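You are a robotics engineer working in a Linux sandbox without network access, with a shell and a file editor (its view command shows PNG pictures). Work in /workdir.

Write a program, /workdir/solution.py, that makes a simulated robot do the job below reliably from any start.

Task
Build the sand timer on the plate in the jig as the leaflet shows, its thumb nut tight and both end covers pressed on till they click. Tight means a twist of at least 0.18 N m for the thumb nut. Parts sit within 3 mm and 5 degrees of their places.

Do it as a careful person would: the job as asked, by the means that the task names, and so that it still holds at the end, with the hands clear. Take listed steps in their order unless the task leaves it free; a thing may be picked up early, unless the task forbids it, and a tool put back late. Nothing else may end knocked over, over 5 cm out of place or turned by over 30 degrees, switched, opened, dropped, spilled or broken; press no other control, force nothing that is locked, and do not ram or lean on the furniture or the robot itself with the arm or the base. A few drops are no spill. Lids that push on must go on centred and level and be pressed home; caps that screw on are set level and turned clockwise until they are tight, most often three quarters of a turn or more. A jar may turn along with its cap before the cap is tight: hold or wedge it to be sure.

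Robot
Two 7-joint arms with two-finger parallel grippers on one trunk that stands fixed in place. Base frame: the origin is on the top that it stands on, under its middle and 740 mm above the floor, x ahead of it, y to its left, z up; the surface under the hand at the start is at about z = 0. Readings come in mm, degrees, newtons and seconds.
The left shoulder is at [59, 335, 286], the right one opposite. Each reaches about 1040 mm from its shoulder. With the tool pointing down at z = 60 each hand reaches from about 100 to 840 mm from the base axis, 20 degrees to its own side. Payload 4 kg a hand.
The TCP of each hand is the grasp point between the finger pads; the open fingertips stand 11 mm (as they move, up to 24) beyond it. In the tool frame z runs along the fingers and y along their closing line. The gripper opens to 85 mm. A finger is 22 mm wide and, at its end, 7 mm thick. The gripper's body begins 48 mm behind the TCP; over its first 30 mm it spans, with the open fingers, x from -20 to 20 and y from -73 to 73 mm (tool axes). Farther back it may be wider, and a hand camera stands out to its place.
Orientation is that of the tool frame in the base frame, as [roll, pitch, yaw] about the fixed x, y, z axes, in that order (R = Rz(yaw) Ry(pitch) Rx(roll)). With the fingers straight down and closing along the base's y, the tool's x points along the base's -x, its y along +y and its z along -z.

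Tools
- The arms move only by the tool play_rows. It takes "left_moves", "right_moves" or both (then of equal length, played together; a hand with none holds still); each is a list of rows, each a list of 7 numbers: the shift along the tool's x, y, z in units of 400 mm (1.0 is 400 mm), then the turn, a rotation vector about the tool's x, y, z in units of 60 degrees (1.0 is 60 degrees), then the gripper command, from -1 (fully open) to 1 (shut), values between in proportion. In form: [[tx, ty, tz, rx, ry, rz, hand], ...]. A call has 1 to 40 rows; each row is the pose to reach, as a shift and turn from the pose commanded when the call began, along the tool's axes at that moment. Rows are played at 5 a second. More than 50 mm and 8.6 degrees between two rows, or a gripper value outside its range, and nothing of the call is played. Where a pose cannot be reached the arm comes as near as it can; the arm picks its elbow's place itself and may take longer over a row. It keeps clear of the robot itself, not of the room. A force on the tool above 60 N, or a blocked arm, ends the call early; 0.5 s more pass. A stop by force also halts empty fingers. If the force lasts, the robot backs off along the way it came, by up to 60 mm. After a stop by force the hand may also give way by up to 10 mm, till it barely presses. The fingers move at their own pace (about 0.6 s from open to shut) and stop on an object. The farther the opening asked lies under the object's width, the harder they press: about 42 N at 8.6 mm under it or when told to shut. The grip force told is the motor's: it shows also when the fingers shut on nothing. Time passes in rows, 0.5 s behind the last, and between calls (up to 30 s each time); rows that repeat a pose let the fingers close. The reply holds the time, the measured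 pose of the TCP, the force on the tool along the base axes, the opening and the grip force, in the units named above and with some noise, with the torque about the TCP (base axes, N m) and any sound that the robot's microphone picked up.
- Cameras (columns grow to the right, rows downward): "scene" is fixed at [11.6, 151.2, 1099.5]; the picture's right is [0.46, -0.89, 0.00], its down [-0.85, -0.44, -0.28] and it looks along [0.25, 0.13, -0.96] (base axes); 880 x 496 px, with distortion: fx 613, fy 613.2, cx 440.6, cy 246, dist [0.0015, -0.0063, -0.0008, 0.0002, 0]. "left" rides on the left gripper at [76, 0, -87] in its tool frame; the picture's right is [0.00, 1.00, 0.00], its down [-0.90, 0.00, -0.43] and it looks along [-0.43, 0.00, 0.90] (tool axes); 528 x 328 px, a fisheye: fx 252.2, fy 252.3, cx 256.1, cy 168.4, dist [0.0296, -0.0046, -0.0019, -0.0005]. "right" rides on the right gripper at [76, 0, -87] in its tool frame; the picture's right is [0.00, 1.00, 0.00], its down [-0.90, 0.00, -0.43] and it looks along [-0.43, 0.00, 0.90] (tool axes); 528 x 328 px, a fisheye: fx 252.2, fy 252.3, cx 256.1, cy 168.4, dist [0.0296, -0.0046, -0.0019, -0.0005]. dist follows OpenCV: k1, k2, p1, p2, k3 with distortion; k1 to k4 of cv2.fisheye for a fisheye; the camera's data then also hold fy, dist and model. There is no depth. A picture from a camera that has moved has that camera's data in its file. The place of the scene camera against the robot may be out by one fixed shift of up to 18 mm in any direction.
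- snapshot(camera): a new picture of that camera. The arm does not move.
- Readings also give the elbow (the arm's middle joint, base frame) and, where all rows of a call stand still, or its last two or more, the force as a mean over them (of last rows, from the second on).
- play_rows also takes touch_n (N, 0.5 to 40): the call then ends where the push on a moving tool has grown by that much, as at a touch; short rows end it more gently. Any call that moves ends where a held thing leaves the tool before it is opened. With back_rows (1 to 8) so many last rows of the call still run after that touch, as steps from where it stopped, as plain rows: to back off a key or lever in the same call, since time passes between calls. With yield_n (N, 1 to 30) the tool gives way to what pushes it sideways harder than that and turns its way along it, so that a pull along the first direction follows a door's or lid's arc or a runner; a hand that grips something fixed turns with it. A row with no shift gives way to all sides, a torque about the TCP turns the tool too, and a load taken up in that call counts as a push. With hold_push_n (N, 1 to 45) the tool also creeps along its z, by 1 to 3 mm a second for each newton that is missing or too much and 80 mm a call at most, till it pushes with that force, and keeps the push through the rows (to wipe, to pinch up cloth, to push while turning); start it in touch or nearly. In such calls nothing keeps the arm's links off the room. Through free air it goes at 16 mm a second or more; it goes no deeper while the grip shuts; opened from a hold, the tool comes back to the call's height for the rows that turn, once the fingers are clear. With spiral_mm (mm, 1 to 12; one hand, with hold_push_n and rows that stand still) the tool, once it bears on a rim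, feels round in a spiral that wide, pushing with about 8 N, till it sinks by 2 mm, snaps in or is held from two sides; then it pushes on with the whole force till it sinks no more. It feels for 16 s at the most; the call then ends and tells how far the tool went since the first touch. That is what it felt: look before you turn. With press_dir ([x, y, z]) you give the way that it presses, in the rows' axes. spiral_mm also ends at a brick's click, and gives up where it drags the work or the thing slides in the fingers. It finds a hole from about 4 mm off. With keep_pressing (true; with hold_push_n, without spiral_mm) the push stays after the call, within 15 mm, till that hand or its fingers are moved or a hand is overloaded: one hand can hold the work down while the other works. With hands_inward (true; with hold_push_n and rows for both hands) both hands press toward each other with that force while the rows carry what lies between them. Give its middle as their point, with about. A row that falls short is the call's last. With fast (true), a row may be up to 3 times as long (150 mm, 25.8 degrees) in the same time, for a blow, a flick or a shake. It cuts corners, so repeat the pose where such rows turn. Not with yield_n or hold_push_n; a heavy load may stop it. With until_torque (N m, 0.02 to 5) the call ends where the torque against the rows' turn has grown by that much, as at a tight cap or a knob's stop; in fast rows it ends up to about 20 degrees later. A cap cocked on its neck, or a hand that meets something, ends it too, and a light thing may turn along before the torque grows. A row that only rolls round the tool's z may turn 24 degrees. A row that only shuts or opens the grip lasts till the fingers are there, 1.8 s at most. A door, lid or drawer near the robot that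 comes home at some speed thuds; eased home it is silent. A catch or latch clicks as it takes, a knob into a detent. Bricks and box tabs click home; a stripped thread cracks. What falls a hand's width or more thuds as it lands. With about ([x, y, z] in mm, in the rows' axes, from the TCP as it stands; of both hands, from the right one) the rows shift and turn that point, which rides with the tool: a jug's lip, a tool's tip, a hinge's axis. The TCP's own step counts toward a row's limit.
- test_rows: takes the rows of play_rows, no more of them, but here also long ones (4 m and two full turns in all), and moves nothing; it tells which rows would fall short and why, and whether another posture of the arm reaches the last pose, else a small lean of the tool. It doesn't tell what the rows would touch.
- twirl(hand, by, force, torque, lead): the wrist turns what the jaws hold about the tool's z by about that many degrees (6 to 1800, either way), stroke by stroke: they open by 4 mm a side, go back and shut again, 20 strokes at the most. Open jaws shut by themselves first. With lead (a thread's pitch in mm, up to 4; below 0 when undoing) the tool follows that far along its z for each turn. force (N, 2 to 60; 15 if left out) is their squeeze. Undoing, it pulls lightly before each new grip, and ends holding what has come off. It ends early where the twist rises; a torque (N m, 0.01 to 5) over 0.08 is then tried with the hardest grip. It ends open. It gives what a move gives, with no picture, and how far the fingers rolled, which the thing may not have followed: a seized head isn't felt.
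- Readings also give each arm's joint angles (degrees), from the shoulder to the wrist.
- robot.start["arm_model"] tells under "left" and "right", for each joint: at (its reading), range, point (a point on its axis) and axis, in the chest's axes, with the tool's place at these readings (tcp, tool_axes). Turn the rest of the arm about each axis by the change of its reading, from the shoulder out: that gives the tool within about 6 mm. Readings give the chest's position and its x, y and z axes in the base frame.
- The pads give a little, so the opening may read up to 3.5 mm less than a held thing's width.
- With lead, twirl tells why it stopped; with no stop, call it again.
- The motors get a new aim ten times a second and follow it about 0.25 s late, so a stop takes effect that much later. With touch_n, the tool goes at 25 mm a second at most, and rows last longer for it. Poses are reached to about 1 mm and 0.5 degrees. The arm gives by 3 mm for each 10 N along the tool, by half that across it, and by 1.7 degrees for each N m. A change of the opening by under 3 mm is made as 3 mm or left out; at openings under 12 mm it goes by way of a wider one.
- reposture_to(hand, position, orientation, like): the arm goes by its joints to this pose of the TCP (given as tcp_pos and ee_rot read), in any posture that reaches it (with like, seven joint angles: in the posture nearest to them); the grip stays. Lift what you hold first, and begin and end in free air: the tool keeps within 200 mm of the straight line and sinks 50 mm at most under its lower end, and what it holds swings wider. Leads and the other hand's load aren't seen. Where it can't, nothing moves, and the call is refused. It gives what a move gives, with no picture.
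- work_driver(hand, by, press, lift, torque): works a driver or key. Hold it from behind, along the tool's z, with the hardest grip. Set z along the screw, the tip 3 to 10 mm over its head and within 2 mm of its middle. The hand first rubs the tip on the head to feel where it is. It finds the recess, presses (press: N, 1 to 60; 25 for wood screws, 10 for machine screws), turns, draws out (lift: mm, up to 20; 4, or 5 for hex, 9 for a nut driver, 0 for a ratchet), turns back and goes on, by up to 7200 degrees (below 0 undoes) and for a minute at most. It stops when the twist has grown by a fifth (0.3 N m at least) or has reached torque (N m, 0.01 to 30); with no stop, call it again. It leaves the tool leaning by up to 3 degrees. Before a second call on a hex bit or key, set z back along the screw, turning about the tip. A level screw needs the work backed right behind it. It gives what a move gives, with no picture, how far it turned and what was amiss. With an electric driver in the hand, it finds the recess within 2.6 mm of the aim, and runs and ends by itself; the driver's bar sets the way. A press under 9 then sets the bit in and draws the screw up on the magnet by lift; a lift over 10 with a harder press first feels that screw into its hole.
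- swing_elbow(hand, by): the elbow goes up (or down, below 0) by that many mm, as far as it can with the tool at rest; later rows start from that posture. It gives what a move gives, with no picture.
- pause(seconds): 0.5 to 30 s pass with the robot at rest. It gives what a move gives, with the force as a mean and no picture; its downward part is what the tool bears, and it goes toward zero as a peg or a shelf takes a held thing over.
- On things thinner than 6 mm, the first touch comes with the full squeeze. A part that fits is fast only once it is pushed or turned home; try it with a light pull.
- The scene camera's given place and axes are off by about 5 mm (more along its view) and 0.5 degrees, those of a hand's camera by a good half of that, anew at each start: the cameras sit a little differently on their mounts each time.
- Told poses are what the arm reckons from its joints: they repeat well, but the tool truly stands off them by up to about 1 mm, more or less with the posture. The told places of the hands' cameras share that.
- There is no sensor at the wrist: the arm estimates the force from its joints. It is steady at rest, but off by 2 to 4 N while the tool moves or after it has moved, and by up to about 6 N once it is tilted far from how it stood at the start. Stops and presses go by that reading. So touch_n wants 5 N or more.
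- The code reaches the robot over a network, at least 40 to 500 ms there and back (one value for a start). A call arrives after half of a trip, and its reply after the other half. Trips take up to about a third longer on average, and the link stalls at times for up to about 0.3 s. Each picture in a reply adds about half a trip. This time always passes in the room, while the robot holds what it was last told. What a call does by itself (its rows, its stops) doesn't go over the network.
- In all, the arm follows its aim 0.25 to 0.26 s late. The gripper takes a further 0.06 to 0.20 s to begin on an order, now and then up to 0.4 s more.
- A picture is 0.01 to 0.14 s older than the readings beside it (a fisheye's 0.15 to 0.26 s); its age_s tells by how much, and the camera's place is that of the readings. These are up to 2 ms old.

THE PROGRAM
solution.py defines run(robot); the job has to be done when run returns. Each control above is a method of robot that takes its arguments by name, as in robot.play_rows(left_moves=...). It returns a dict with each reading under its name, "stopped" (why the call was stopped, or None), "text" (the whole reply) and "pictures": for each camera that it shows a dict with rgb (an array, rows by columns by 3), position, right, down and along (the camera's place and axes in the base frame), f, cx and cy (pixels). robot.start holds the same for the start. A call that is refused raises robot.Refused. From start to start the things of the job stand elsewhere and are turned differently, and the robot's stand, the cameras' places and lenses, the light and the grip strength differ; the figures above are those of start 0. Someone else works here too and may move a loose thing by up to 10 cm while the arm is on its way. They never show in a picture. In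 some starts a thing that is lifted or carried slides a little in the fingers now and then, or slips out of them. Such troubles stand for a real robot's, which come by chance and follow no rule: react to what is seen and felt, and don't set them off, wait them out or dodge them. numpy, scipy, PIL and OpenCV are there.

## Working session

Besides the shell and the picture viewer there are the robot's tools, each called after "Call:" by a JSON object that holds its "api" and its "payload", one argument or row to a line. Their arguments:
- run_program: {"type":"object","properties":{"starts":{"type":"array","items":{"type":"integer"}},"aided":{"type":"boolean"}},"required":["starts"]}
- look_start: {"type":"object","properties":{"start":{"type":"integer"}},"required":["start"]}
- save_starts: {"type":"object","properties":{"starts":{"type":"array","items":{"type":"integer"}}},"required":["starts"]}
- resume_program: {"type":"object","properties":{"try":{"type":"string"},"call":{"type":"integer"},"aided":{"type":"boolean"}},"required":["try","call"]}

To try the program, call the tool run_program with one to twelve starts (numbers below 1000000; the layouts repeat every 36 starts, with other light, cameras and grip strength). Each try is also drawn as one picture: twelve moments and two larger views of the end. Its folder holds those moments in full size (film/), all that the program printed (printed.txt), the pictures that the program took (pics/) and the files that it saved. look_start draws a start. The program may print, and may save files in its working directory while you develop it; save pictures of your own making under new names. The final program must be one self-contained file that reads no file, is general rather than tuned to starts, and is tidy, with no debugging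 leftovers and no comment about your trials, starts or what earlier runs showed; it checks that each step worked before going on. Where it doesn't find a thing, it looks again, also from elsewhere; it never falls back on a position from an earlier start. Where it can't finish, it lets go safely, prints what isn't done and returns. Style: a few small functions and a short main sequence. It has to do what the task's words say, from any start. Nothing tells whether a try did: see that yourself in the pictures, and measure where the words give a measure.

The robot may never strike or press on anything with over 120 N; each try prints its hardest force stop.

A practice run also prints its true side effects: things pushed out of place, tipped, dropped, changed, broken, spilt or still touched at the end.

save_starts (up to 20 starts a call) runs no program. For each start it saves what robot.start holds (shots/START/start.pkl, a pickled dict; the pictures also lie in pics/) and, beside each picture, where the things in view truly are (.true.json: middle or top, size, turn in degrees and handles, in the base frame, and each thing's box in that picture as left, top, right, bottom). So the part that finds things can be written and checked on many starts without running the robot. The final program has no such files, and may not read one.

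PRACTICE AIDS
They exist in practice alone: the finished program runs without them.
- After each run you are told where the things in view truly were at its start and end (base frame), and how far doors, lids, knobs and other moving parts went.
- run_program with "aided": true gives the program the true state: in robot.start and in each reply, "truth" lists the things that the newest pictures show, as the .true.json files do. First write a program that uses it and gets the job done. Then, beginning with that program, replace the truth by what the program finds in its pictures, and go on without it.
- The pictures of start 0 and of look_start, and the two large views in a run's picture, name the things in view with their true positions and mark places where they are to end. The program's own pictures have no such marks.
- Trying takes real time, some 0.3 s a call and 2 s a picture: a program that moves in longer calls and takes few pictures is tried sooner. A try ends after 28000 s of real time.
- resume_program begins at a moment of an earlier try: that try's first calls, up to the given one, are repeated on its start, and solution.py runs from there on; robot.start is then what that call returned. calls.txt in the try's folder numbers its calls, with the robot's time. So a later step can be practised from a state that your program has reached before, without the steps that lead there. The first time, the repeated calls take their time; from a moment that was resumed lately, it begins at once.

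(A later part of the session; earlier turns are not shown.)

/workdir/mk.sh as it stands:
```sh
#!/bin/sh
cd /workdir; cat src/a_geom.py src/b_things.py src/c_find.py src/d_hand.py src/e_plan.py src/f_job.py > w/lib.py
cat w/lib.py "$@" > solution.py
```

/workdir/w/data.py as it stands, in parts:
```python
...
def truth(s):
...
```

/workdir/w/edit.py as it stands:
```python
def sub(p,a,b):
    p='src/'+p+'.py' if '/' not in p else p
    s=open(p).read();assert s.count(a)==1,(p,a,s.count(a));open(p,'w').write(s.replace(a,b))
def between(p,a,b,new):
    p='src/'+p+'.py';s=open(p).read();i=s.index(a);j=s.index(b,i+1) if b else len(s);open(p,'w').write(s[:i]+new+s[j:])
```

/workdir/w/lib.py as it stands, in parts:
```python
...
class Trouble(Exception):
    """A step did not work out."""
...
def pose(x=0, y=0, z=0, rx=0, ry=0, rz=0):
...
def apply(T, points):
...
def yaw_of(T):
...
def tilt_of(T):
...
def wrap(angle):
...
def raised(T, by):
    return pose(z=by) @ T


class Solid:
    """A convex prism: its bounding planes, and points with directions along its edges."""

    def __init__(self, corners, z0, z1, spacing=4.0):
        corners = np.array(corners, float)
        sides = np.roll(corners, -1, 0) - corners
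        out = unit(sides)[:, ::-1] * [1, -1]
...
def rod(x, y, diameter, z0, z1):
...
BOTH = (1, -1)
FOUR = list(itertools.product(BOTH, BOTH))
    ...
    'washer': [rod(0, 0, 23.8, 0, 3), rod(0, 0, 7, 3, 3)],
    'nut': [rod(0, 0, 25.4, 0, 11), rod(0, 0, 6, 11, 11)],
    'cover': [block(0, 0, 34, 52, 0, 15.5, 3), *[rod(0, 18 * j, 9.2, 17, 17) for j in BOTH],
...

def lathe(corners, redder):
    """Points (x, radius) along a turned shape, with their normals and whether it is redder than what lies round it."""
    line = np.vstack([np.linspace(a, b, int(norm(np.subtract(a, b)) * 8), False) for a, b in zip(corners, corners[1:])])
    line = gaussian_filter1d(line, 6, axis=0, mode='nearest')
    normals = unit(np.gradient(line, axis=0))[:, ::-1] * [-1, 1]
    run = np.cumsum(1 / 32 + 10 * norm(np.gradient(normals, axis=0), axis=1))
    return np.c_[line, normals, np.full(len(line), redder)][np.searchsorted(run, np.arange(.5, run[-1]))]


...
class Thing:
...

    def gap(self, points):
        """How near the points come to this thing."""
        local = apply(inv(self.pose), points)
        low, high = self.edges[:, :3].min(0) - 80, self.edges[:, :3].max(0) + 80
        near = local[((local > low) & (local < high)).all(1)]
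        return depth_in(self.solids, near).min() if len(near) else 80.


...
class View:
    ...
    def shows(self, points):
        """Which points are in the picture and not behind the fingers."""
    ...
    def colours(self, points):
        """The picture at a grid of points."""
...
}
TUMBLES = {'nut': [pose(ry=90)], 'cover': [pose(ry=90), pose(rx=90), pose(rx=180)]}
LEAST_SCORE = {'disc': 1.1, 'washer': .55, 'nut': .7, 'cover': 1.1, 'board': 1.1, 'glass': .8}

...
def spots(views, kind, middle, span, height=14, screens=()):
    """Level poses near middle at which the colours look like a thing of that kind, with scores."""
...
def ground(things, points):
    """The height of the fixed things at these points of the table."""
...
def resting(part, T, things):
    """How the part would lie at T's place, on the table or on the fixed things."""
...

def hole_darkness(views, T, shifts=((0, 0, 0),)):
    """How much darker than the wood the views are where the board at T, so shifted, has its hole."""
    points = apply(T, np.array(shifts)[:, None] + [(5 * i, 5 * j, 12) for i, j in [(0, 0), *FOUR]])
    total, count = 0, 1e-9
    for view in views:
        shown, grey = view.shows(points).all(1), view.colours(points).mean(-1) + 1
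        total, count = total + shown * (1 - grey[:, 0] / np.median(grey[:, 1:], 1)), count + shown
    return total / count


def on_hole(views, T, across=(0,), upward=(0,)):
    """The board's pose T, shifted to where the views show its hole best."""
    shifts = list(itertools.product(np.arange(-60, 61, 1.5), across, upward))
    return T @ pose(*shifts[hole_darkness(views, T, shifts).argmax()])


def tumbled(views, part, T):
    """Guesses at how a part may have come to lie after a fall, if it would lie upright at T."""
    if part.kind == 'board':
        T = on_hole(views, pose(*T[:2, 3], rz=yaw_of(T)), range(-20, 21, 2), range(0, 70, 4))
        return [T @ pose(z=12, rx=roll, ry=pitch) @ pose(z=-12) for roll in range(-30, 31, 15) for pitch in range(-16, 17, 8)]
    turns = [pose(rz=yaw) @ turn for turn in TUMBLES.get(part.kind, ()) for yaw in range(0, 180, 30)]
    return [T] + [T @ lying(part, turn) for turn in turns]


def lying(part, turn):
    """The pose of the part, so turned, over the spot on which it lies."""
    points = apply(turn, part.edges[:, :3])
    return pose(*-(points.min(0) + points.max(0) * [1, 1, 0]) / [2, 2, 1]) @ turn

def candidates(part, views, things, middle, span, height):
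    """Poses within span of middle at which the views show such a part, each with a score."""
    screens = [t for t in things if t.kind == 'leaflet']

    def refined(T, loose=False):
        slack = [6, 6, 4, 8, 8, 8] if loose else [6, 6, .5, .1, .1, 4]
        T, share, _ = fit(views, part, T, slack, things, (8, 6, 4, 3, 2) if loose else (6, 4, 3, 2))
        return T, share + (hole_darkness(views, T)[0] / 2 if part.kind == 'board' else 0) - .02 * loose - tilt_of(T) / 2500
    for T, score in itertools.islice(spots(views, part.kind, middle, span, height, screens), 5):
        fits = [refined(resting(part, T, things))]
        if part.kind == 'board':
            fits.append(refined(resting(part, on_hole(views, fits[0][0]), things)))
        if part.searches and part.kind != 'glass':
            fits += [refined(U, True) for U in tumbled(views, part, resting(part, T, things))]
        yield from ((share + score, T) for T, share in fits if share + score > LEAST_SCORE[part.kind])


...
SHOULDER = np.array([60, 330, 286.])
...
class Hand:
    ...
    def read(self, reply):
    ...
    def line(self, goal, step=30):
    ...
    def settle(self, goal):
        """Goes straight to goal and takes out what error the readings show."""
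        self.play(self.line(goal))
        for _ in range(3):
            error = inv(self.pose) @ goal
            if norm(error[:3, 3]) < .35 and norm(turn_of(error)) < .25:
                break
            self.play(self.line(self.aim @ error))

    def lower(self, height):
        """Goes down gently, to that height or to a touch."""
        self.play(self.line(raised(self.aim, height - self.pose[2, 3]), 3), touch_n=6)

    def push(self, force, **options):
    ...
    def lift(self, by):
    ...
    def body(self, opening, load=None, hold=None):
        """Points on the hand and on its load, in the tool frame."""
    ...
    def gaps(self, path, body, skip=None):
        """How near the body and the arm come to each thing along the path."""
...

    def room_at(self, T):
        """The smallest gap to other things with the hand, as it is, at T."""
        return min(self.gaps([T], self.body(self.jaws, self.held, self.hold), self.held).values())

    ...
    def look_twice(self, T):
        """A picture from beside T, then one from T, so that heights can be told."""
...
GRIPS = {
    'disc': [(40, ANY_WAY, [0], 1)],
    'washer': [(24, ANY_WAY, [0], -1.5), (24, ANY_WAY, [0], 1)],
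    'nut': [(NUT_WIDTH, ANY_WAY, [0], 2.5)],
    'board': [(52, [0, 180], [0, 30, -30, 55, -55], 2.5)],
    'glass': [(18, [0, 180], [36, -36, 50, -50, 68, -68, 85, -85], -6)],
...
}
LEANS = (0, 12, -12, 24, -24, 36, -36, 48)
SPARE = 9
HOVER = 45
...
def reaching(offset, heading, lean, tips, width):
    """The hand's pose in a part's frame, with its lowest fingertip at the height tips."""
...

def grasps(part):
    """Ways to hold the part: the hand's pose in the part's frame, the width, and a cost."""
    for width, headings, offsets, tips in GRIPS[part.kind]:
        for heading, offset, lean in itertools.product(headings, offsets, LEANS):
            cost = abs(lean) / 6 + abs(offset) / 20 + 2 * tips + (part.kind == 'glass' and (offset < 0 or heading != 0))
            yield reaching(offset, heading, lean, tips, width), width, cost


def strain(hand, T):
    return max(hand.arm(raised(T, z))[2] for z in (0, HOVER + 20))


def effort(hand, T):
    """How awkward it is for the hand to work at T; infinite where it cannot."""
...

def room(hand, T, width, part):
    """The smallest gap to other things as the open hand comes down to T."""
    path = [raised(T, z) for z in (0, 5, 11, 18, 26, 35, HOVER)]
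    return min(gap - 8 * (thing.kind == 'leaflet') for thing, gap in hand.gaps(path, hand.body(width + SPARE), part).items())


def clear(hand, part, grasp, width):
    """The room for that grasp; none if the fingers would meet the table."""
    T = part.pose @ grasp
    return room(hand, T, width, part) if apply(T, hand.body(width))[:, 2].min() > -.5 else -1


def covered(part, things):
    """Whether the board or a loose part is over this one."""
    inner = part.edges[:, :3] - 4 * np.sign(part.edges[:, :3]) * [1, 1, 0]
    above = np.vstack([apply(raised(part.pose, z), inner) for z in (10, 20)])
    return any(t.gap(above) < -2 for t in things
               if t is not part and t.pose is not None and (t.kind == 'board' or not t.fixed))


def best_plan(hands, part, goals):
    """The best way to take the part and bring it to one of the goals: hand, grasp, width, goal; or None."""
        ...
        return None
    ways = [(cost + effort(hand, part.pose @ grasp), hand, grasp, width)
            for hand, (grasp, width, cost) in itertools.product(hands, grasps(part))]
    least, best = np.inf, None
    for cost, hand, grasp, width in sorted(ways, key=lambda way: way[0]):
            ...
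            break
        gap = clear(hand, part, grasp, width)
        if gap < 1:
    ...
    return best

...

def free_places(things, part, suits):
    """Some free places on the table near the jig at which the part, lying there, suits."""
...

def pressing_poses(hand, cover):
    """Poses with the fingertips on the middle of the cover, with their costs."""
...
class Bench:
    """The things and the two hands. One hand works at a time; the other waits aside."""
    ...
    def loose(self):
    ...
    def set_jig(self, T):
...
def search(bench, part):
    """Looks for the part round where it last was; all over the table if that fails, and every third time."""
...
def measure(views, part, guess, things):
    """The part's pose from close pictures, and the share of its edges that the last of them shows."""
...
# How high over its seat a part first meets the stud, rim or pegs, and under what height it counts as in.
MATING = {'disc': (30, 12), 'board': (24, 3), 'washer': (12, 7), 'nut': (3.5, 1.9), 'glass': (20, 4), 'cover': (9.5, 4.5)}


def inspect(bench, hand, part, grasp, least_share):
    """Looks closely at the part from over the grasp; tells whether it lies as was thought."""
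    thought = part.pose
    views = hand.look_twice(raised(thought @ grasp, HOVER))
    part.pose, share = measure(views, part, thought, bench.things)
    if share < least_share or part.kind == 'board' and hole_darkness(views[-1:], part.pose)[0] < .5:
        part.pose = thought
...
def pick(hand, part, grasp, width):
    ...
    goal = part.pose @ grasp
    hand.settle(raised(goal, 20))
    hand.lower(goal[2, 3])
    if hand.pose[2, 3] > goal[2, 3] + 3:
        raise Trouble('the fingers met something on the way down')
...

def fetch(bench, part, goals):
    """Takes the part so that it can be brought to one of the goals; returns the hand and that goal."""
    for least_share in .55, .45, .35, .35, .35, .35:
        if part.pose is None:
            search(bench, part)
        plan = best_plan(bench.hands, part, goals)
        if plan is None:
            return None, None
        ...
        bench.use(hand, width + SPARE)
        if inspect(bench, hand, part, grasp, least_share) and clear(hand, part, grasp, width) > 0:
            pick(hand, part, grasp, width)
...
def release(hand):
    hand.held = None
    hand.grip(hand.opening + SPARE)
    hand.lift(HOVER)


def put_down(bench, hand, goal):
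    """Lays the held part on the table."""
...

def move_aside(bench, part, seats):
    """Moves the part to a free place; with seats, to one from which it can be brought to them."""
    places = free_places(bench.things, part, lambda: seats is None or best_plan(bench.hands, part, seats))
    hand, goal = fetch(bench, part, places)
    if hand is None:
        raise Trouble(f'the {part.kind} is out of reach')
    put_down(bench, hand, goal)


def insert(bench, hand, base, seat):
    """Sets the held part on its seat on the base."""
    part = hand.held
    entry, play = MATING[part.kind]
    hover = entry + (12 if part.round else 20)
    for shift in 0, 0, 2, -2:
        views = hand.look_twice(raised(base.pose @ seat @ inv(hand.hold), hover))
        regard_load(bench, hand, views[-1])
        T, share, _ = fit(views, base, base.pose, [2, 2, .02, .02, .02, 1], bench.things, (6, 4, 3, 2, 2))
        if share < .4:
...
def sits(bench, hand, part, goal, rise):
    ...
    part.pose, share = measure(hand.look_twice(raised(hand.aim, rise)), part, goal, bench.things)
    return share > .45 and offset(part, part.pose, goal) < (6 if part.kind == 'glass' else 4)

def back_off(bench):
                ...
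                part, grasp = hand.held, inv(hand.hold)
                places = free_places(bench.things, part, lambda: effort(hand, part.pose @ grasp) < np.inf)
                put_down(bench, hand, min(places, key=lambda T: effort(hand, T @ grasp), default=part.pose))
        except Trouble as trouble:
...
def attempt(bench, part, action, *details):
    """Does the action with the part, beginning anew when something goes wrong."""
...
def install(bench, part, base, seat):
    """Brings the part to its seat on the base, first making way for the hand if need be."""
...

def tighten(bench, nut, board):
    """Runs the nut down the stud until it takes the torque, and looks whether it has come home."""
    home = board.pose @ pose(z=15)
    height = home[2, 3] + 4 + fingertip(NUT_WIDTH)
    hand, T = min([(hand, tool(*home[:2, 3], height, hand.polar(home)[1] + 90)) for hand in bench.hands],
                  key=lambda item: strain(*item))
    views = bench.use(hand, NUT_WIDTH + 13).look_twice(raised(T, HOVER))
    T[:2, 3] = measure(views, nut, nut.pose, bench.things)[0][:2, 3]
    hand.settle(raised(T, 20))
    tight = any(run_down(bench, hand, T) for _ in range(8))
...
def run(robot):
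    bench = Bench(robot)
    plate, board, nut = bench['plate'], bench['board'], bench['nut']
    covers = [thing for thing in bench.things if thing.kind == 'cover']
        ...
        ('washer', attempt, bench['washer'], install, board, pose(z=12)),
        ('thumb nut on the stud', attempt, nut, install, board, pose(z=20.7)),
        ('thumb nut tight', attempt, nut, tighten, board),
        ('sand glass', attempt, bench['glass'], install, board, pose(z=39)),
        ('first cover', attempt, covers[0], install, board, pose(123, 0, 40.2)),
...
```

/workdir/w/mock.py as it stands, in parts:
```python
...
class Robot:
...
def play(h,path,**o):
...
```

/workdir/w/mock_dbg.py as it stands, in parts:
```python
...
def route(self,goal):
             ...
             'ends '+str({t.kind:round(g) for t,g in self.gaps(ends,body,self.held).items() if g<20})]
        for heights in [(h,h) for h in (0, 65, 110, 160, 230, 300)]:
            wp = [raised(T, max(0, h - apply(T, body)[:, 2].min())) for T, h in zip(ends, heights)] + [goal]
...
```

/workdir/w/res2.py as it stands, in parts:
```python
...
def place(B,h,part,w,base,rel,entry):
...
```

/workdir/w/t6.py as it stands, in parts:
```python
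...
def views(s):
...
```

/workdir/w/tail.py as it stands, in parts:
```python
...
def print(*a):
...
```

```bash
cd /workdir && OMP_NUM_THREADS=1 python3 - <<'E'
import sys;sys.path.insert(0,'w')
from edit import *
sub('a_geom',"""    return pose(z=by) @ T

""","""    return pose(z=by) @ T


def backed(T, by):
    \"\"\"The hand's pose T, raised along the faces of its fingers.\"\"\"
    up = np.cross(T[:3, 1], np.cross([0, 0, 1], T[:3, 1]))
    return pose(*up * by / max(up[2], .3)) @ T

""")
sub('a_geom',"'nut': [rod(0, 0, 25.4, 0, 11), rod(0, 0, 6, 11, 11)],","'nut': [rod(0, 0, 25.4, 0, 11), *[rod(0, 0, 6, z, z) for z in (-.1, 11)]],")
sub('c_find',"'cover': 1.1, 'board'","'cover': .95, 'board'")
sub('c_find',"""    for T, score in itertools.islice(spots(views, part.kind, middle, span, height, screens), 5):
""","""    for rank, (T, score) in zip(range(5), spots(views, part.kind, middle, span, height, screens)):
""")
sub('c_find',"if part.searches and part.kind != 'glass':","if part.searches and part.kind != 'glass' and (rank < 2 or part.kind != 'board'):")
sub('d_hand',"""    def lower(self, height):
        \"\"\"Goes down gently, to that height or to a touch.\"\"\"
        self.play(self.line(raised(self.aim, height - self.pose[2, 3]), 3), touch_n=6)
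""","""    def lower(self, height, way=raised):
        \"\"\"Goes down gently, to that height or to a touch.\"\"\"
        self.play(self.line(way(self.aim, height - self.pose[2, 3]), 3), touch_n=6)
""")
sub('d_hand',"(0, 65, 110, 160, 230, 300)","(0, 65, 85, 110, 160, 230, 300)")
sub('e_plan',"""LEANS = (0, 12, -12, 24, -24, 36, -36, 48)
""","""# These only serve to bring a fallen part to a better place.
MAKESHIFT_GRIPS = {'board': [(52, [0, 180], [80, -80], 2.5), (52, [0, 180], [123, -123], 20)],
                   'cover': [(52, [0, 180], [6, -6], 3)]}
LEANS = (0, 12, -12, 24, -24, 36, -36, 48)
STEEP_LEANS = (-30, 54, 60)
""")
between('e_plan','def grasps','def strain','''def grasps(part, makeshift):
    """Ways to hold the part: the hand's pose in the part's frame, the width, and a cost."""
    grips = GRIPS[part.kind] + makeshift * MAKESHIFT_GRIPS.get(part.kind, [])
    sides, leans = [np.eye(4)], LEANS
    if makeshift and tilt_of(part.pose) > 60 and part.kind in TUMBLES:
        sides, leans = sides + [inv(lying(part, pose(rx=180)))], LEANS + STEEP_LEANS
    for width, headings, offsets, tips in grips:
        for side, heading, offset, lean in itertools.product(sides, headings, offsets, leans):
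            cost = abs(lean) / 6 + abs(offset) / 20 + 2 * tips + (part.kind == 'glass' and (offset < 0 or heading != 0))
            yield side @ reaching(offset, heading, lean, tips, width), width, cost


''')
between('e_plan','def room','def covered','''def room(hand, T, width, part):
    """The smallest gap to other things as the open hand comes down to T; below 0 if it would meet the table."""
    lowest = apply(T, hand.body(width))[:, 2].min()
    if lowest < -.5:
        return lowest
    path = [backed(T, z) for z in (0, 5, 11, 18, 26, 35, HOVER)]
    return min(gap - 8 * (thing.kind == 'leaflet') for thing, gap in hand.gaps(path, hand.body(width + SPARE), part).items())


''')
sub('e_plan',"""    ways = [(cost + effort(hand, part.pose @ grasp), hand, grasp, width)
            for hand, (grasp, width, cost) in itertools.product(hands, grasps(part))]
""","""    to_table = all(goal[2, 3] < 20 for goal in goals)
    ways = [(cost + effort(hand, part.pose @ grasp), hand, grasp, width)
            for hand, (grasp, width, cost) in itertools.product(hands, grasps(part, to_table))]
""")
sub('e_plan',"gap = clear(hand, part, grasp, width)","gap = room(hand, part.pose @ grasp, width, part)")
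between('e_plan','def free_places','def pressing_poses','''def next_lies(part):
    """How the part is to be laid down: upright, but an overturned one on its side first."""
    if part.kind == 'glass':
        return [pose(z=9)]
    if part.round and tilt_of(part.pose) > 60:
        return [np.eye(4), lying(part, pose(rx=180))]
    return [lying(part, pose(ry=90 * i)) for i in BOTH] if tilt_of(part.pose) > 135 else [np.eye(4)]


def free_places(things, part, suits):
    """Some free places on the table near the jig at which the part, lying there, suits."""
    jig, was, lies = next(t for t in things if t.kind == 'jig').pose, part.pose, next_lies(part)
    places = [jig @ pose(x, y, rz=turn) for x in range(-390, 391, 30) for y in range(-230, 71, 30)
              for turn in range(0, 360, 30)]
    others, found = [t for t in things if t is not part and t.pose is not None], []
    for T in sorted(places, key=lambda T: norm((T - jig)[:2, 3]) + norm((T - was)[:2, 3]) / 2):
        if len(found) < 60 and T[0, 3] > 130 and norm(abs(T[:2, 3]) - SHOULDER[:2]) > 260:
            for part.pose in T @ lies:
                if all(t.gap(apply(part.pose, part.edges[::3, :3])) > 25 for t in others) and suits():
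                    found.append(part.pose)
    part.pose = was
    return found


''')
sub('f_job',"""def inspect(bench, hand, part, grasp, least_share):""","""def inspect(bench, hand, part, grasp, leeway):""")
sub('f_job',"""    views = hand.look_twice(raised(thought @ grasp, HOVER))
""","""    views = hand.look_twice(backed(thought @ grasp, HOVER))
""")
sub('f_job',"if share < least_share or part.kind","if share < LEAST_SHARE[part.kind] - leeway or part.kind")
sub('f_job',"""'cover': (9.5, 4.5)}
""","""'cover': (9.5, 4.5)}
# The share of its edges that a close picture shows of a part that is really there.
LEAST_SHARE = {'disc': .65, 'board': .55, 'washer': .55, 'nut': .7, 'glass': .55, 'cover': .55}
""")
sub('f_job',"""    hand.settle(raised(goal, 20))
    hand.lower(goal[2, 3])
""","""    hand.settle(backed(goal, 20))
    hand.lower(goal[2, 3], backed)
""")
sub('f_job',"for least_share in .55, .45, .35, .35, .35, .35:","for leeway in 0, .1, .2, .2, .2, .2:")
sub('f_job',"if inspect(bench, hand, part, grasp, least_share) and clear(hand, part, grasp, width) > 0:","if inspect(bench, hand, part, grasp, leeway) and room(hand, part.pose @ grasp, width, part) > 0:")
between('f_job','def move_aside','def insert','''def move_aside(bench, part, seats):
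    """Moves the part to a free place; with seats, an upright part to one from which it can be brought to them."""
    anywhere = seats is None or tilt_of(part.pose) > 60
    places = free_places(bench.things, part, lambda: anywhere or best_plan(bench.hands, part, seats))
    hand, goal = fetch(bench, part, places)
    if hand is None:
        raise Trouble(f'the {part.kind} is out of reach')
    put_down(bench, hand, goal)
    if tilt_of(goal) > 60:
        search(bench, part)


''')
sub('f_job',"return share > .45 and offset","return share > LEAST_SHARE[part.kind] - .1 and offset")
sub('f_job',"""                places = free_places(bench.things, part, lambda: effort(hand, part.pose @ grasp) < np.inf)
""","""                places = free_places(bench.things, part, lambda: strain(hand, part.pose @ grasp) < 1
                                     and room(hand, part.pose @ grasp, hand.opening, part) > -2.5)
""")
sub('f_job',"""    for _ in range(3):
        hand, goal = fetch(bench, part, seats)""","""    for _ in range(5):
        hand, goal = fetch(bench, part, seats)""")
sub('f_job',"""    insert(bench, hand, base, seat)
    goal = base.pose @ seat
""","""    try:
        insert(bench, hand, base, seat)
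    except Trouble as trouble:
        if hand.held or norm((part.pose - goal)[:2, 3]) > 15:
            raise
        print(f'{part.kind}: {trouble}; looking whether it fell into place')
        release(hand)
    goal = base.pose @ seat
""")
sub('f_job',"""def tighten(bench, nut, board):
    \"\"\"Runs the nut down the stud until it takes the torque, and looks whether it has come home.\"\"\"
""","""def tighten(bench, nut, board):
    \"\"\"Sets the nut on the stud, runs it down until it takes the torque, and looks whether it has come home.\"\"\"
    if not nut.fixed:
        install(bench, nut, board, pose(z=20.7))
""")
sub('f_job',"""    T[:2, 3] = measure(views, nut, nut.pose, bench.things)[0][:2, 3]
""","""    seen, share = measure(views, nut, nut.pose, bench.things)
    if share < LEAST_SHARE['nut'] - .15:
        nut.fixed = False
        raise Trouble('it is not on the stud')
    T[:2, 3] = seen[:2, 3]
""")
sub('f_job',"""        ('thumb nut on the stud', attempt, nut, install, board, pose(z=20.7)),
        ('thumb nut tight', attempt, nut, tighten, board),
""","""        ('thumb nut', attempt, bench['nut'], tighten, board),
""")
sub('f_job',"plate, board, nut = bench['plate'], bench['board'], bench['nut']","plate, board = bench['plate'], bench['board']")
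E
./mk.sh w/tail.py; cat w/mock_dbg.py; ls w/*.py; cat w/mock.py 2>/dev/null
```

```text
import re,sys
src=open('w/mock.py').read()
head,tail=src.split('with Pool(2)')
exec(head)
route0=Hand.route
class Stop(BaseException): pass
def route(self,goal):
    try: return route0(self,goal)
    except Trouble:
        ends, body = (self.aim, goal), self.body(self.jaws, self.held, self.hold)
        out=[f'{self.side} held={self.held and self.held.kind} from {self.polar(self.aim)} s={self.arm(self.aim)[2]:.2f} tilt {180-tilt_of(self.aim):.0f} to {self.polar(goal)} s={self.arm(goal)[2]:.2f} tilt {180-tilt_of(goal):.0f}',
             'ends '+str({t.kind:round(g) for t,g in self.gaps(ends,body,self.held).items() if g<20})]
        for heights in [(h,h) for h in (0, 65, 110, 160, 230, 300)]:
            wp = [raised(T, max(0, h - apply(T, body)[:, 2].min())) for T, h in zip(ends, heights)] + [goal]
            over = self.sweep(*wp[:2], .4)
            st=[self.arm(T)[2] for T in over]
            out.append(f'  {heights} strain {max(st):.2f}@{np.argmax(st)}/{len(st)} '+str({t.kind:round(g) for t,g in self.gaps(over,body,self.held).items() if g<13}))
        self.robot.log.append('\n'+'\n'.join(out))
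        raise Stop
Hand.route=route
one0=one
def one(n):
    global LOG
    class R2(Robot):
        def __init__(s,n): Robot0.__init__(s,n); LOGS.append(s.log)
    globals()['Robot']=R2
    try: return one0(n)
    except Stop: return f'{n} '+' '.join(LOGS[-1])
    finally: globals()['Robot']=Robot0
Robot0=Robot;LOGS=[]
exec('with Pool(2)'+tail)
w/aided_main.py
w/base0.py
w/base1.py
w/cam.py
w/collect.py
w/collect2.py
w/data.py
w/dbg15.py
w/drop.py
w/ds.py
w/edit.py
w/exp1.py
w/fd2.py
w/fitdims.py
w/glassdata.py
w/gres.py
w/gtest.py
w/ins.py
w/lab1.py
w/lib.py
w/list.py
w/mock.py
w/mock_dbg.py
w/mont.py
w/plot.py
w/replay.py
w/res1.py
w/res2.py
w/sheet.py
w/show2.py
w/showrec.py
w/stats.py
w/strips.py
w/t.py
w/t10.py
w/t11.py
w/t12.py
w/t13.py
w/t2.py
w/t3.py
w/t4.py
w/t5.py
w/t6.py
w/t7.py
w/t8.py
w/t9.py
w/t_plan.py
w/tail.py
"""Whole sequence with a perfect robot and true poses: tests planning and routes only."""
import data,lib,time,sys,traceback
from data import *
from multiprocessing import Pool
class Robot:
    class Refused(Exception): pass
    def __init__(s,n):
        s.start=pickle.load(open(f'shots/{n}/start.pkl','rb'));s.log=[];s.rows=0
def play(h,path,**o):
    h.robot.rows+=len(path);h.aim=h.pose=path[-1];h.twist=h.polar(h.pose)[3];h.elbow_height=9999;h.swivel=h.polar(h.pose)[1]
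    h.opening=h.jaws+(SQUEEZE if h.held or getattr(h,'closing',0) else 0)
    if h.held: h.held.pose=h.pose@h.hold
    return {'stopped':None,'text':'heard: snap'}
def grip(h,w):
    h.closing=w<h.jaws;h.jaws=w;play(h,[h.aim]);h.closing=0
Hand.play=play;Hand.grip=grip;Hand.look=lambda h:types.SimpleNamespace(hand=h);Hand.read0=Hand.read
Hand.read=lambda h,r:(h.read0(r) if 'left_tcp_pos' in r else r)
Hand.settle=lambda h,T:play(h,[T])
lib.fit=lambda v,t,g,*a,**k:(g,1.,np.eye(4));lib.table_hue=lambda v:0;lib.hole_darkness=lambda *a:[1]
Robot.twirl=lambda s,**k:{'stopped':'torque asked for'};Robot.play_rows=lambda s,**k:{}
pick0=lib.pick
def pick(h,p,g,w):
    h.robot.log.append(f'{p.kind[:2]}:{h.side[0]}'+(f'{180-tilt_of(g):.0f}' if tilt_of(g)<179 else '')+(f'@{g[0,3]:.0f}' if p.kind in('board','glass') else '')+(f'w34' if w==34 else '')+(f'(gap{clear(h,p,g,w):.0f})' if clear(h,p,g,w)<5 else ''));pick0(h,p,g,w)
lib.pick=pick
pd0=lib.put_down
def pd(b,h,g): h.robot.log.append('aside');p=h.held;pd0(b,h,g);p.pose=g
lib.put_down=pd
def one(n):
    tr=truth(n);R=Robot(n);t0=time.time()
    def fj(b,v): b.set_jig(tr['jig'][0]);b['leaflet'].pose=tr['leaflet'][0];return True
    def loc(parts,v,things,*a):
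        for p in parts:
            if p.pose is None:
                p.pose=tr[p.kind].pop()
                if p.kind=='glass':
                    T=resting(p,p.pose,things);T[2,3]=p.pose[2,3];p.pose=T
    lib.find_jig=fj;lib.locate=loc;lib.print=lambda *a:R.log.append('!!'+' '.join(a)[:70])
    try: lib.run(R)
    except Exception as e: R.log.append(traceback.format_exc()[-400:])
    return f'{n} {time.time()-t0:.0f}s {R.rows} '+' '.join(R.log[:14])
with Pool(2) as p:
    for o in p.imap(one,[int(a) for a in sys.argv[1:]] or range(36)): print(o)
```

```bash
cd /workdir && sed -i 's/clear(h,p,g,w)/room(h,p.pose@g,w,p)/g' w/mock.py && cat > w/mock_drop.py <<'E'
"""mock_drop.py kind lie count: a fallen part at random places, perfect robot"""
import sys
kind,lie,count=sys.argv[1],sys.argv[2],sys.argv[3]
exec(open('w/mock.py').read().split('with Pool(2)')[0])
SEAT={'disc':26,'board':32,'washer':44,'nut':47,'glass':71}
TURN={'up':np.eye(4),'side':pose(ry=90),'back':pose(rx=180),'end':pose(rx=90)}
def srch(b,p):
    if p.round and tilt_of(p.pose)>170: p.pose=resting(p,p.pose,b.things)
lib.search=srch
def one(n):
    rng=np.random.default_rng(n);tr=truth(n%36);R=Robot(n%36);t0=time.time();b=Bench(R)
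    lib.print=lambda *a:R.log.append('!!'+' '.join(a)[:60])
    J=tr['jig'][0];b.set_jig(J);b['leaflet'].pose=tr['leaflet'][0]
    for p in b.loose():
        p.pose=tr[p.kind].pop()
        if p.kind=='glass':
            T=resting(p,p.pose,b.things);T[2,3]=p.pose[2,3];p.pose=T
    order=['disc','board','washer','nut','glass','cover']
    for k in order[:order.index(kind)]: b[k].pose,b[k].fixed=raised(J,SEAT[k]),True
    p=b[kind];was=p.pose;base,seat={'disc':('plate',pose(z=26)),'board':('plate',pose(z=32)),'washer':('board',pose(z=12)),'nut':('board',pose(z=20.7)),'glass':('board',pose(z=39)),'cover':('board',pose(123,0,40.2))}[kind]
    goal=b[base].pose@seat
    for _ in range(500):
        t=rng.uniform(0,1);xy=was[:2,3]*(1-t)+goal[:2,3]*t+rng.normal(size=2)*25
        T=pose(*xy,rz=rng.uniform(0,360) if kind!='board' else yaw_of(was)*(1-t)+t*(yaw_of(was)+wrap(2*(yaw_of(goal)-yaw_of(was)))/2)+rng.normal()*8)
        T=resting(p,T,b.things)
        if lie!='up': T=T@lying(p,TURN[lie])
        pts=apply(T,p.edges[:,:3])
        if all(o.gap(pts)>-.6 for o in b.things if o is not p) and (kind=='board' or np.ptp(ground(b.things,apply(pose(*xy),[(7*i,7*j,0) for i,j in FOUR])))<1): break
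    p.pose=T;inj=(inv(J)@T)[:3,3].round()
    for h in b.hands: h.lift(380-h.pose[2,3])
    try: attempt(b,p,install,b[base],seat);ok='ok'
    except Trouble: ok='FAIL'
    except Exception as e: ok=traceback.format_exc()[-400:]
    return f'{n} {ok} {time.time()-t0:.0f}s at {inj} yaw {yaw_of(inv(J)@T):.0f} t{tilt_of(T):.0f} '+' '.join(R.log[:7])
with Pool(2) as p:
    for o in p.imap(one,[int(a) for a in count.split(',')] if ',' in count else range(int(count))): print(o[:190],flush=True)
E
OMP_NUM_THREADS=1 timeout 280 python3 w/mock_drop.py nut side 16; OMP_NUM_THREADS=1 timeout 280 python3 w/mock_drop.py cover back 12
```

```text
0 FAIL 77s at [-30. -83.  13.] yaw 96 t90 !!nut: the nut is out of reach; looking again !!nut: the nut is out of reach; looking again !!nut: the nut is out of reach; looking again !!nut: the
1 FAIL 121s at [  3. -36.  25.] yaw -76 t90 !!nut: the nut is out of reach; looking again !!nut: the nut is out of reach; looking again !!nut: the nut is out of reach; looking again !!nut: t
2 FAIL 113s at [  12. -102.   13.] yaw 123 t90 !!nut: the nut is out of reach; looking again !!nut: the nut is out of reach; looking again !!nut: the nut is out of reach; looking again !!nut
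3 ok 3s at [ 39. -91.  13.] yaw 30 t90 nu:l126 aside nu:l
4 FAIL 127s at [-43. -21.  57.] yaw 119 t90 !!nut: the nut is out of reach; looking again !!nut: the nut is out of reach; looking again !!nut: the nut is out of reach; looking again !!nut: t
5 FAIL 57s at [-175.  -43.   13.] yaw 106 t90 !!nut: the nut is out of reach; looking again !!nut: the nut is out of reach; looking again !!nut: the nut is out of reach; looking again !!nut:
0 FAIL 115s at [184.  26.  17.] yaw 96 t180 !!cover: the cover is out of reach; looking again !!cover: the cover is out of reach; looking again !!cover: the cover is out of reach; looking ag
1 ok 7s at [238.  36.  17.] yaw 72 t180 co:l156 aside co:l54 aside co:l
2 ok 5s at [278.  -3.  17.] yaw 123 t180 co:l156 aside co:l60 aside co:l
3 ok 5s at [276.  57.  17.] yaw 30 t180 co:l156 aside co:l48
4 FAIL 51s at [237. -46.  17.] yaw 153 t180 co:l156 aside !!cover: the cover is out of reach; looking again !!cover: the cover is out of reach; looking again !!cover: the cover is out of rea
5 ok 5s at [359.  -9.  17.] yaw 106 t180 co:l156 aside co:l36 aside co:l
6 FAIL 51s at [280.  -5.  17.] yaw -135 t180 co:r156 aside !!cover: the cover is out of reach; looking again !!cover: the cover is out of reach; looking again !!cover: the cover is out of re
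7 ok 6s at [257. -38.  17.] yaw 26 t180 co:l156 aside co:l54 aside co:l
8 FAIL 33s at [319.  26.  17.] yaw 14 t180 co:r156 aside !!cover: the cover is out of reach; looking again !!cover: the cover is out of reach; looking again !!cover: the cover is out of reac
9 ok 4s at [391.  -7.  17.] yaw -157 t180 co:r156 aside co:r48 aside co:l
10 ok 8s at [287. -58.  17.] yaw -148 t180 co:l156 aside co:l48 aside co:r
11 FAIL 40s at [327. -10.  17.] yaw 100 t180 co:r156 aside !!cover: the cover is out of reach; looking again !!cover: the cover is out of reach; looking again !!cover: the cover is out of re
```

```bash
cd /workdir && OMP_NUM_THREADS=1 python3 - <<'E'
import sys;sys.path.insert(0,'w')
from edit import *
sub('c_find',"TUMBLES = {'nut': [pose(ry=90)], 'cover': [pose(ry=90), pose(rx=90), pose(rx=180)]}\n","")
sub('a_geom',"""

def lathe(""","""# How else a fallen part may lie: its turn, the turns at which it is set down again so that it tips
# toward upright, and its grip (width, headings, offsets along it, height of the fingertips).
TUMBLES = {
    'nut': [(pose(ry=90), [pose(ry=42), pose(ry=138)], (25.5, [0, 180], [0], 7))],
    'cover': [(pose(ry=90), [pose(ry=40)], (52, [0, 180], [0], 12)),
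              (pose(rx=90), [pose(rx=40)], (34, [90, 270], [0], 22)),
              (pose(ry=180), [pose(ry=90), pose(ry=270)], (52, [0, 180], [0, 6, -6], 3))],
    'board': [(pose(rx=90), [pose(rx=45)], (12, [0, 180], [0, 40, -40], 32)),
              (pose(rx=180), [pose(rx=130), pose(rx=230)], (52, [0, 180], [0, 40, -40], 39))],
}


def lathe(""")
sub('b_things',"""    def gap(self, points):""","""    def lying(self, turn):
        \"\"\"The thing's pose, so turned, over the spot on which it lies.\"\"\"
        middle = apply(turn, self.solids[0].edges[:, :3].mean(0))
        return pose(*-middle[:2], -apply(turn, self.edges[:, :3])[:, 2].min()) @ turn

    def tumble(self):
        \"\"\"The entry of TUMBLES by which it lies; None if it is rather upright.\"\"\"
        return max([None, *TUMBLES.get(self.kind, ())],
                   key=lambda entry: self.pose[2, :3] @ (entry[0][2, :3] if entry else [0, 0, 1]))

    def gap(self, points):""")
between('c_find','def hole_darkness','def on_hole','''def hole_darkness(views, T, shifts=((0, 0, 0),)):
    """How much darker than the wood the views are where the board at T, so shifted, has its hole."""
    points = apply(T, np.array(shifts)[:, None] + [(5 * i, 5 * j, 12 * (T[2, 2] > -.5)) for i, j in [(0, 0), *FOUR]])
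    total, count = 0, 1e-9
    for view in views:
        shown, grey = view.shows(points).all(1), view.colours(points).mean(-1) + 1
        total, count = total + shown * (1 - grey[:, 0] / np.median(grey[:, 1:], 1)), count + shown
    return total / count


''')
between('c_find','def tumbled','def candidates','''def tumbled(views, part, T):
    """Guesses at how a part may lie after a fall, if upright it would lie at T."""
    lies = [part.lying(turn) for turn, _, _ in TUMBLES.get(part.kind, ())]
    if part.kind != 'board':
        return [T] + [T @ pose(rz=yaw) @ lie for lie in lies for yaw in range(0, 360, 30)]
    hole = on_hole(views, pose(*T[:2, 3], rz=yaw_of(T)), range(-20, 21, 2), range(0, 70, 4))
    return [*[hole @ pose(z=12, rx=roll, ry=pitch) @ face for face in (pose(z=-12), pose(rx=180))
              for roll in range(-30, 31, 15) for pitch in range(-16, 17, 8)],
            *[T @ pose(rz=yaw) @ pose(x, y) @ lies[0] for yaw in (0, 180) for x in (-20, 0, 20) for y in (0, 12, 24)]]


''')
sub('e_plan',"""MAKESHIFT_GRIPS = {'board': [(52, [0, 180], [80, -80], 2.5), (52, [0, 180], [123, -123], 20)],
                   'cover': [(52, [0, 180], [6, -6], 3)]}
""","""MAKESHIFT_GRIPS = {'board': [(52, [0, 180], [80, -80], 2.5), (52, [0, 180], [123, -123], 20)]}
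""")
sub('e_plan',"STEEP_LEANS = (-30, 54, 60)\n","")
between('e_plan','def grasps','def strain','''def grasps(part, aside):
    """Ways to hold the part: the hand's pose in the part's frame, the width, and a cost."""
    frame, grips = np.eye(4), GRIPS[part.kind] + aside * MAKESHIFT_GRIPS.get(part.kind, [])
    if part.tumble():
        turn, _, grip = part.tumble()
        frame, grips = inv(part.lying(turn)), aside * [grip]
    for width, headings, offsets, tips in grips:
        for heading, offset, lean in itertools.product(headings, offsets, LEANS):
            cost = abs(lean) / 6 + abs(offset) / 20 + 2 * tips + (part.kind == 'glass' and (offset < 0 or heading != 0))
            yield frame @ reaching(offset, heading, lean, tips, width), width, cost


''')
sub('e_plan',"def best_plan(hands, part, goals):","def best_plan(hands, part, goals, aside=False):")
sub('e_plan',"    to_table = all(goal[2, 3] < 20 for goal in goals)\n","")
sub('e_plan',"grasps(part, to_table)","grasps(part, aside)")
between('e_plan','def next_lies','def pressing_poses','''def free_places(things, part, suits):
    """Some free places on the table near the jig at which the part, set down there, suits."""
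    jig, was = next(t for t in things if t.kind == 'jig').pose, part.pose
    lies = [part.lying(turn) for turn in (part.tumble()[1] if part.tumble() else [np.eye(4)])]
    places = [jig @ pose(x, y, rz=yaw) @ lie for x in range(-390, 391, 30) for y in range(-230, 71, 30)
              for yaw in range(0, 360, 90 if part.round and len(lies) == 1 else 30) for lie in lies]
    others, found = [t for t in things if t is not part and t.pose is not None], []
    for T in sorted(places, key=lambda T: norm((T - jig)[:2, 3]) + norm((T - was)[:2, 3]) / 2):
        part.pose, points = T, apply(T, part.edges[::3, :3])
        if (len(found) < 24 * len(lies) and T[0, 3] > 130 and norm(abs(T[:2, 3]) - SHOULDER[:2]) > 260
                and all(t.gap(points) > 25 for t in others) and suits()):
            found.append(T)
    part.pose = was
    return found


''')
sub('f_job',"def fetch(bench, part, goals):","def fetch(bench, part, goals, aside=False):")
sub('f_job',"plan = best_plan(bench.hands, part, goals)\n        if plan is None","plan = best_plan(bench.hands, part, goals, aside)\n        if plan is None")
sub('f_job',"""part.kind == 'board' and hole_darkness(views[-1:], part.pose)[0] < .5:""","""part.kind == 'board' and not part.tumble() and hole_darkness(views[-1:], part.pose)[0] < .5:""")
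between('f_job','def move_aside','def insert','''def move_aside(bench, part, seats):
    """Moves the part to a free place; with seats, an upright part to one from which it can be brought to them."""
    tumbled = part.tumble()
    places = free_places(bench.things, part, lambda: tumbled or not seats or best_plan(bench.hands, part, seats))
    hand, goal = fetch(bench, part, places, aside=True)
    if hand is None:
        raise Trouble(f'the {part.kind} is out of reach')
    put_down(bench, hand, goal)
    if tumbled:
        search(bench, part)


''')
sub('f_job',"""    hand.grip(hand.opening + SPARE)
    hand.lift(HOVER)
""","""    hand.grip(hand.opening + SPARE)
    hand.play(hand.line(backed(hand.aim, HOVER), 15))
""")
s=open('w/mock_drop.py').read()
a=s.index('def srch');b=s.index('lib.search=srch')
s=s[:a]+'''def srch(b,p):
    t=tilt_of(p.pose);xy=apply(p.pose,p.solids[0].edges[:,:3].mean(0))[:2];ax=p.pose[:,0 if p.kind=='board' else 1];yaw=np.degrees(np.arctan2(ax[1],ax[0]))-90*(p.kind!='board')
    if 35<t<55 or p.round and 125<t: p.pose=pose(*xy,rz=yaw)
    elif 125<t<140: p.pose=pose(*xy,rz=yaw+180*(p.pose[2,1]<0))@p.lying(pose(rx=90))
    elif p.kind=='cover' and p.pose[2,0]>.9: p.pose=p.pose@pose(rz=180)
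'''+s[b:]
s=s.replace("lying(p,TURN[lie])","p.lying(TURN[lie])")
open('w/mock_drop.py','w').write(s)
E
./mk.sh w/tail.py; OMP_NUM_THREADS=1 timeout 280 python3 w/mock_drop.py nut side 16; OMP_NUM_THREADS=1 timeout 280 python3 w/mock_drop.py cover back 12
```

```text
0 ok 4s at [-30. -83.  13.] yaw 96 t90 nu:r66 aside nu:l12
1 FAIL 32s at [  3. -36.  25.] yaw -76 t90 !!nut: the nut is out of reach; looking again !!nut: the nut is out of reach; looking again !!nut: the nut is out of reach; looking again !!nut: th
2 ok 3s at [  12. -102.   13.] yaw 123 t90 nu:l102 aside nu:r
3 ok 2s at [ 39. -91.  13.] yaw 30 t90 nu:r90 aside nu:l
4 ok 2s at [-43. -21.  57.] yaw 119 t90 nu:l102 aside nu:l12
5 FAIL 18s at [-175.  -43.   13.] yaw 106 t90 !!nut: the nut is out of reach; looking again !!nut: the nut is out of reach; looking again !!nut: the nut is out of reach; looking again !!nut:
6 ok 2s at [65. -5. 57.] yaw -135 t90 nu:r102 aside nu:l
7 FAIL 28s at [  4. -80.  13.] yaw 171 t90 !!nut: the nut is out of reach; looking again !!nut: the nut is out of reach; looking again !!nut: the nut is out of reach; looking again !!nut: th
8 ok 1s at [  50. -152.   13.] yaw 14 t90 nu:r78 aside nu:r
9 ok 1s at [   2. -126.   13.] yaw -157 t90 nu:r90 aside nu:l
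10 FAIL 31s at [  60. -103.   13.] yaw 33 t90 !!nut: the nut is out of reach; looking again !!nut: the nut is out of reach; looking again !!nut: the nut is out of reach; looking again !!nut:
11 FAIL 20s at [-136.  -50.   25.] yaw 100 t90 !!nut: the nut is out of reach; looking again !!nut: the nut is out of reach; looking again !!nut: the nut is out of reach; looking again !!nut
12 ok 2s at [  2. -86.  13.] yaw 131 t90 nu:l78(gap5) aside nu:r
13 FAIL 30s at [-15. -99.  13.] yaw -176 t90 !!nut: the nut is out of reach; looking again !!nut: the nut is out of reach; looking again !!nut: the nut is out of reach; looking again !!nut: 
14 ok 2s at [ -18. -119.   13.] yaw 108 t90 nu:l90 aside nu:r
15 ok 1s at [270. -61.  13.] yaw 78 t90 nu:l102 aside nu:r
0 FAIL 65s at [184.  26.  17.] yaw 96 t180 !!cover: the cover is out of reach; looking again !!cover: the cover is out of reach; looking again !!cover: the cover is out of reach; looking aga
1 ok 6s at [238.  36.  17.] yaw 72 t180 co:l156 aside co:l78 aside co:r
2 ok 5s at [278.  -3.  17.] yaw 123 t180 co:l156 aside co:l78 aside co:l24(gap2)
3 ok 6s at [276.  57.  17.] yaw 30 t180 co:l156 aside co:l78 aside co:l36(gap4)
4 ok 5s at [237. -46.  17.] yaw 153 t180 co:l156 aside co:l78 aside co:r
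5 ok 4s at [359.  -9.  17.] yaw 106 t180 co:r156 aside co:r66 aside co:l
6 ok 3s at [280.  -5.  17.] yaw -135 t180 co:r156 aside co:r78 aside co:r
7 ok 4s at [257. -38.  17.] yaw 26 t180 co:l156 aside co:l78 aside co:r
8 ok 4s at [319.  26.  17.] yaw 14 t180 co:r156 aside co:l90 aside co:r
9 ok 4s at [391.  -7.  17.] yaw -157 t180 co:r156 aside co:r90 aside co:l
10 ok 5s at [287. -58.  17.] yaw -148 t180 co:l156 aside co:l78 aside co:r
11 ok 5s at [327. -10.  17.] yaw 100 t180 co:r156 aside co:r78 aside co:r
```

```bash
cd /workdir && OMP_NUM_THREADS=1 python3 - <<'E'
import sys;sys.path.insert(0,'w')
from edit import *
between('a_geom','# How else a fallen','def lathe','''# How else a fallen part may lie: its turn, the turns at which it is set down again so that it tips
# toward upright, and its grips (width, headings, offsets along it, height of the fingertips).
TUMBLES = {
    'nut': [(pose(ry=90), [pose(ry=48), pose(ry=132)], [(25.5, [0, 180], [0], 7), (11, [90, 270], [0], 13)])],
    'cover': [(pose(ry=90), [pose(ry=42)], [(52, [0, 180], [0], 14), (17, [90, 270], [0], 20)]),
              (pose(rx=90), [pose(rx=42)], [(34, [90, 270], [0], 24)]),
              (pose(ry=180), [pose(ry=90), pose(ry=270)], [(52, [0, 180], [0, 6, -6], 3)])],
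    'board': [(pose(rx=90), [pose(rx=45)], [(12, [0, 180], [0, 40, -40], 32)]),
              (pose(rx=180), [pose(rx=130), pose(rx=230)], [(52, [0, 180], [0, 40, -40], 39)])],
}


''')
sub('e_plan',"""        turn, _, grip = part.tumble()
        frame, grips = inv(part.lying(turn)), aside * [grip]
""","""        turn, _, grips = part.tumble()
        frame, grips = inv(part.lying(turn)), aside * grips
""")
s=open('w/mock_drop.py').read()
s=s.replace("def one(n):","def att(b,p,action,*d): return action(b,p,*d)\nlib.attempt=attempt=att\ndef one(n):")
s=s.replace("except Trouble: ok='FAIL'","except Trouble as e: ok='FAIL '+str(e)[:22]")
open('w/mock_drop.py','w').write(s)
E
./mk.sh w/tail.py; for a in "nut side 36" "board up 72" "board back 24" "board side 16"; do echo "== $a"; OMP_NUM_THREADS=1 timeout 280 python3 w/mock_drop.py $a > w/o1.txt; grep -c " ok " w/o1.txt; grep -v " ok " w/o1.txt;  grep " ok " w/o1.txt | grep aside | head -5; done
```

```text
== nut side 36
32
1 FAIL the nut is out of reac 2s at [  3. -36.  25.] yaw -76 t90 
11 FAIL the nut is out of reac 1s at [-136.  -50.   25.] yaw 100 t90 
13 FAIL the nut is out of reac 2s at [-15. -99.  13.] yaw -176 t90 
26 FAIL the nut is out of reac 1s at [-79. -12.  57.] yaw -147 t90 
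0 ok 4s at [-30. -83.  13.] yaw 96 t90 nu:r66 aside nu:l12
2 ok 3s at [  12. -102.   13.] yaw 123 t90 nu:l90 aside nu:r
3 ok 2s at [ 39. -91.  13.] yaw 30 t90 nu:l90 aside nu:l
4 ok 2s at [-43. -21.  57.] yaw 119 t90 nu:l90 aside nu:l12
5 ok 2s at [-175.  -43.   13.] yaw 106 t90 nu:l90 aside nu:l12
== board up 72
72
== board back 24
23
9 FAIL there is no clear way  4s at [-70. -45.  71.] yaw 26 t170 bo:l180@-0 aside bo:l90@0 aside
0 ok 3s at [-156.  -28.   75.] yaw -12 t168 bo:l180@-0 aside bo:l90@0 aside bo:l12@0
1 ok 3s at [-181.  101.   50.] yaw -165 t180 bo:l180@-0 aside bo:l90@0 aside bo:l@0
2 ok 3s at [-118.   47.   62.] yaw 22 t180 bo:l180@0 aside bo:l90@0 aside bo:r@-0
3 ok 3s at [-236.   10.   56.] yaw -152 t177 bo:r168@-0 aside bo:r90@-2 aside bo:r24@-0
4 ok 3s at [-73.  -4.  89.] yaw -179 t165 bo:l180@-0 aside bo:l90@-0 aside bo:l@-0
== board side 16
11
0 FAIL there is no clear way  1s at [-181.  -23.  162.] yaw -12 t78 
6 FAIL the board is out of re 3s at [-287.   52.  140.] yaw -60 t90 
8 FAIL the board is out of re 2s at [-194.  -48.  142.] yaw -47 t91 
10 FAIL there is no clear way  2s at [-188.  -12.  162.] yaw -18 t101 
15 FAIL there is no clear way  5s at [-69.   1. 171.] yaw -20 t91 
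3 ok 3s at [-235.   11.  147.] yaw 28 t93 bo:l168@-0 aside bo:l90@0 aside bo:l@0
4 ok 3s at [-166.   26.  161.] yaw -24 t100 bo:l180@0 aside bo:l90@-0 aside bo:l@-0
9 ok 8s at [-229.  -58.  140.] yaw 93 t90 bo:r48@-8 aside bo:r24@-30
11 ok 5s at [-259.   80.  140.] yaw -107 t90 bo:l36@-126 aside bo:l12@-0
14 ok 5s at [-52. -63. 171.] yaw 144 t106 bo:r180@0 aside bo:l90@0 aside bo:l@30
```

```bash
cd /workdir && for a in "board end 16" "washer up 72" "disc up 48" "nut up 72" "cover up 72" "cover side 24" "glass up 48"; do echo "== $a"; OMP_NUM_THREADS=1 timeout 120 python3 w/mock_drop.py $a > w/o1.txt; grep -c " ok " w/o1.txt; grep -v " ok " w/o1.txt | cut -c1-120;  grep " ok " w/o1.txt | grep aside | head -2; done
```

```text
== board end 16
16
0 ok 3s at [-150.  -24.   52.] yaw -12 t90 bo:l90@-0 aside bo:l12@-0
1 ok 2s at [-146.   78.   26.] yaw 177 t90 bo:l90@-0 aside bo:l@-0
== washer up 72
24
1 FAIL the washer is out of r 44s at [-50. -42.  12.] yaw 72 t0 
7 FAIL the washer is out of r 44s at [-24. -43.  12.] yaw 171 t0 
16 FAIL the washer is out of r 51s at [-61. -43.  12.] yaw -145 t0 
11 ok 3s at [ -41. -108.    0.] yaw 19 t0 gl:r@36 aside wa:r
21 ok 21s at [-50. -70.   0.] yaw 40 t0 gl:r@36 aside wa:l(gap2)
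== disc up 48
47
34 FAIL there is no clear way  1s at [-212. -166.    0.] yaw -36 t0 
14 ok 15s at [-74. -79.   0.] yaw 152 t0 nu:l24(gap2) aside di:l
47 ok 14s at [-75. -88.   0.] yaw 15 t0 gl:r@36 aside di:r(gap2)
== nut up 72
70
41 FAIL the nut is out of reac 15s at [-119.  -42.   12.] yaw 81 t0 
63 FAIL the nut is out of reac 29s at [125.  47.  12.] yaw -88 t0 
== cover up 72
71
46 FAIL the cover is out of re 2s at [140. -41.  12.] yaw 9 t0 
0 ok 9s at [184.  26.   0.] yaw 96 t0 co:rw34 aside co:r
13 ok 9s at [188.  -9.   0.] yaw 91 t0 co:lw34 aside co:r36(gap4)
== cover side 24
24
0 ok 2s at [185.  18.  17.] yaw 96 t90 co:l90 aside co:r
1 ok 2s at [236.  28.  17.] yaw 72 t90 co:l90 aside co:r36(gap4)
== glass up 48
44
10 FAIL the cover is out of re 1s at [195.  20.   9.] yaw 79 t0 
20 FAIL there is no clear way  2s at [245. -35.  47.] yaw -17 t17 
29 FAIL the cover is out of re 1s at [320.  61.   9.] yaw -175 t0 
45 FAIL the cover is out of re 1s at [232.  57.   9.] yaw -117 t0 
```

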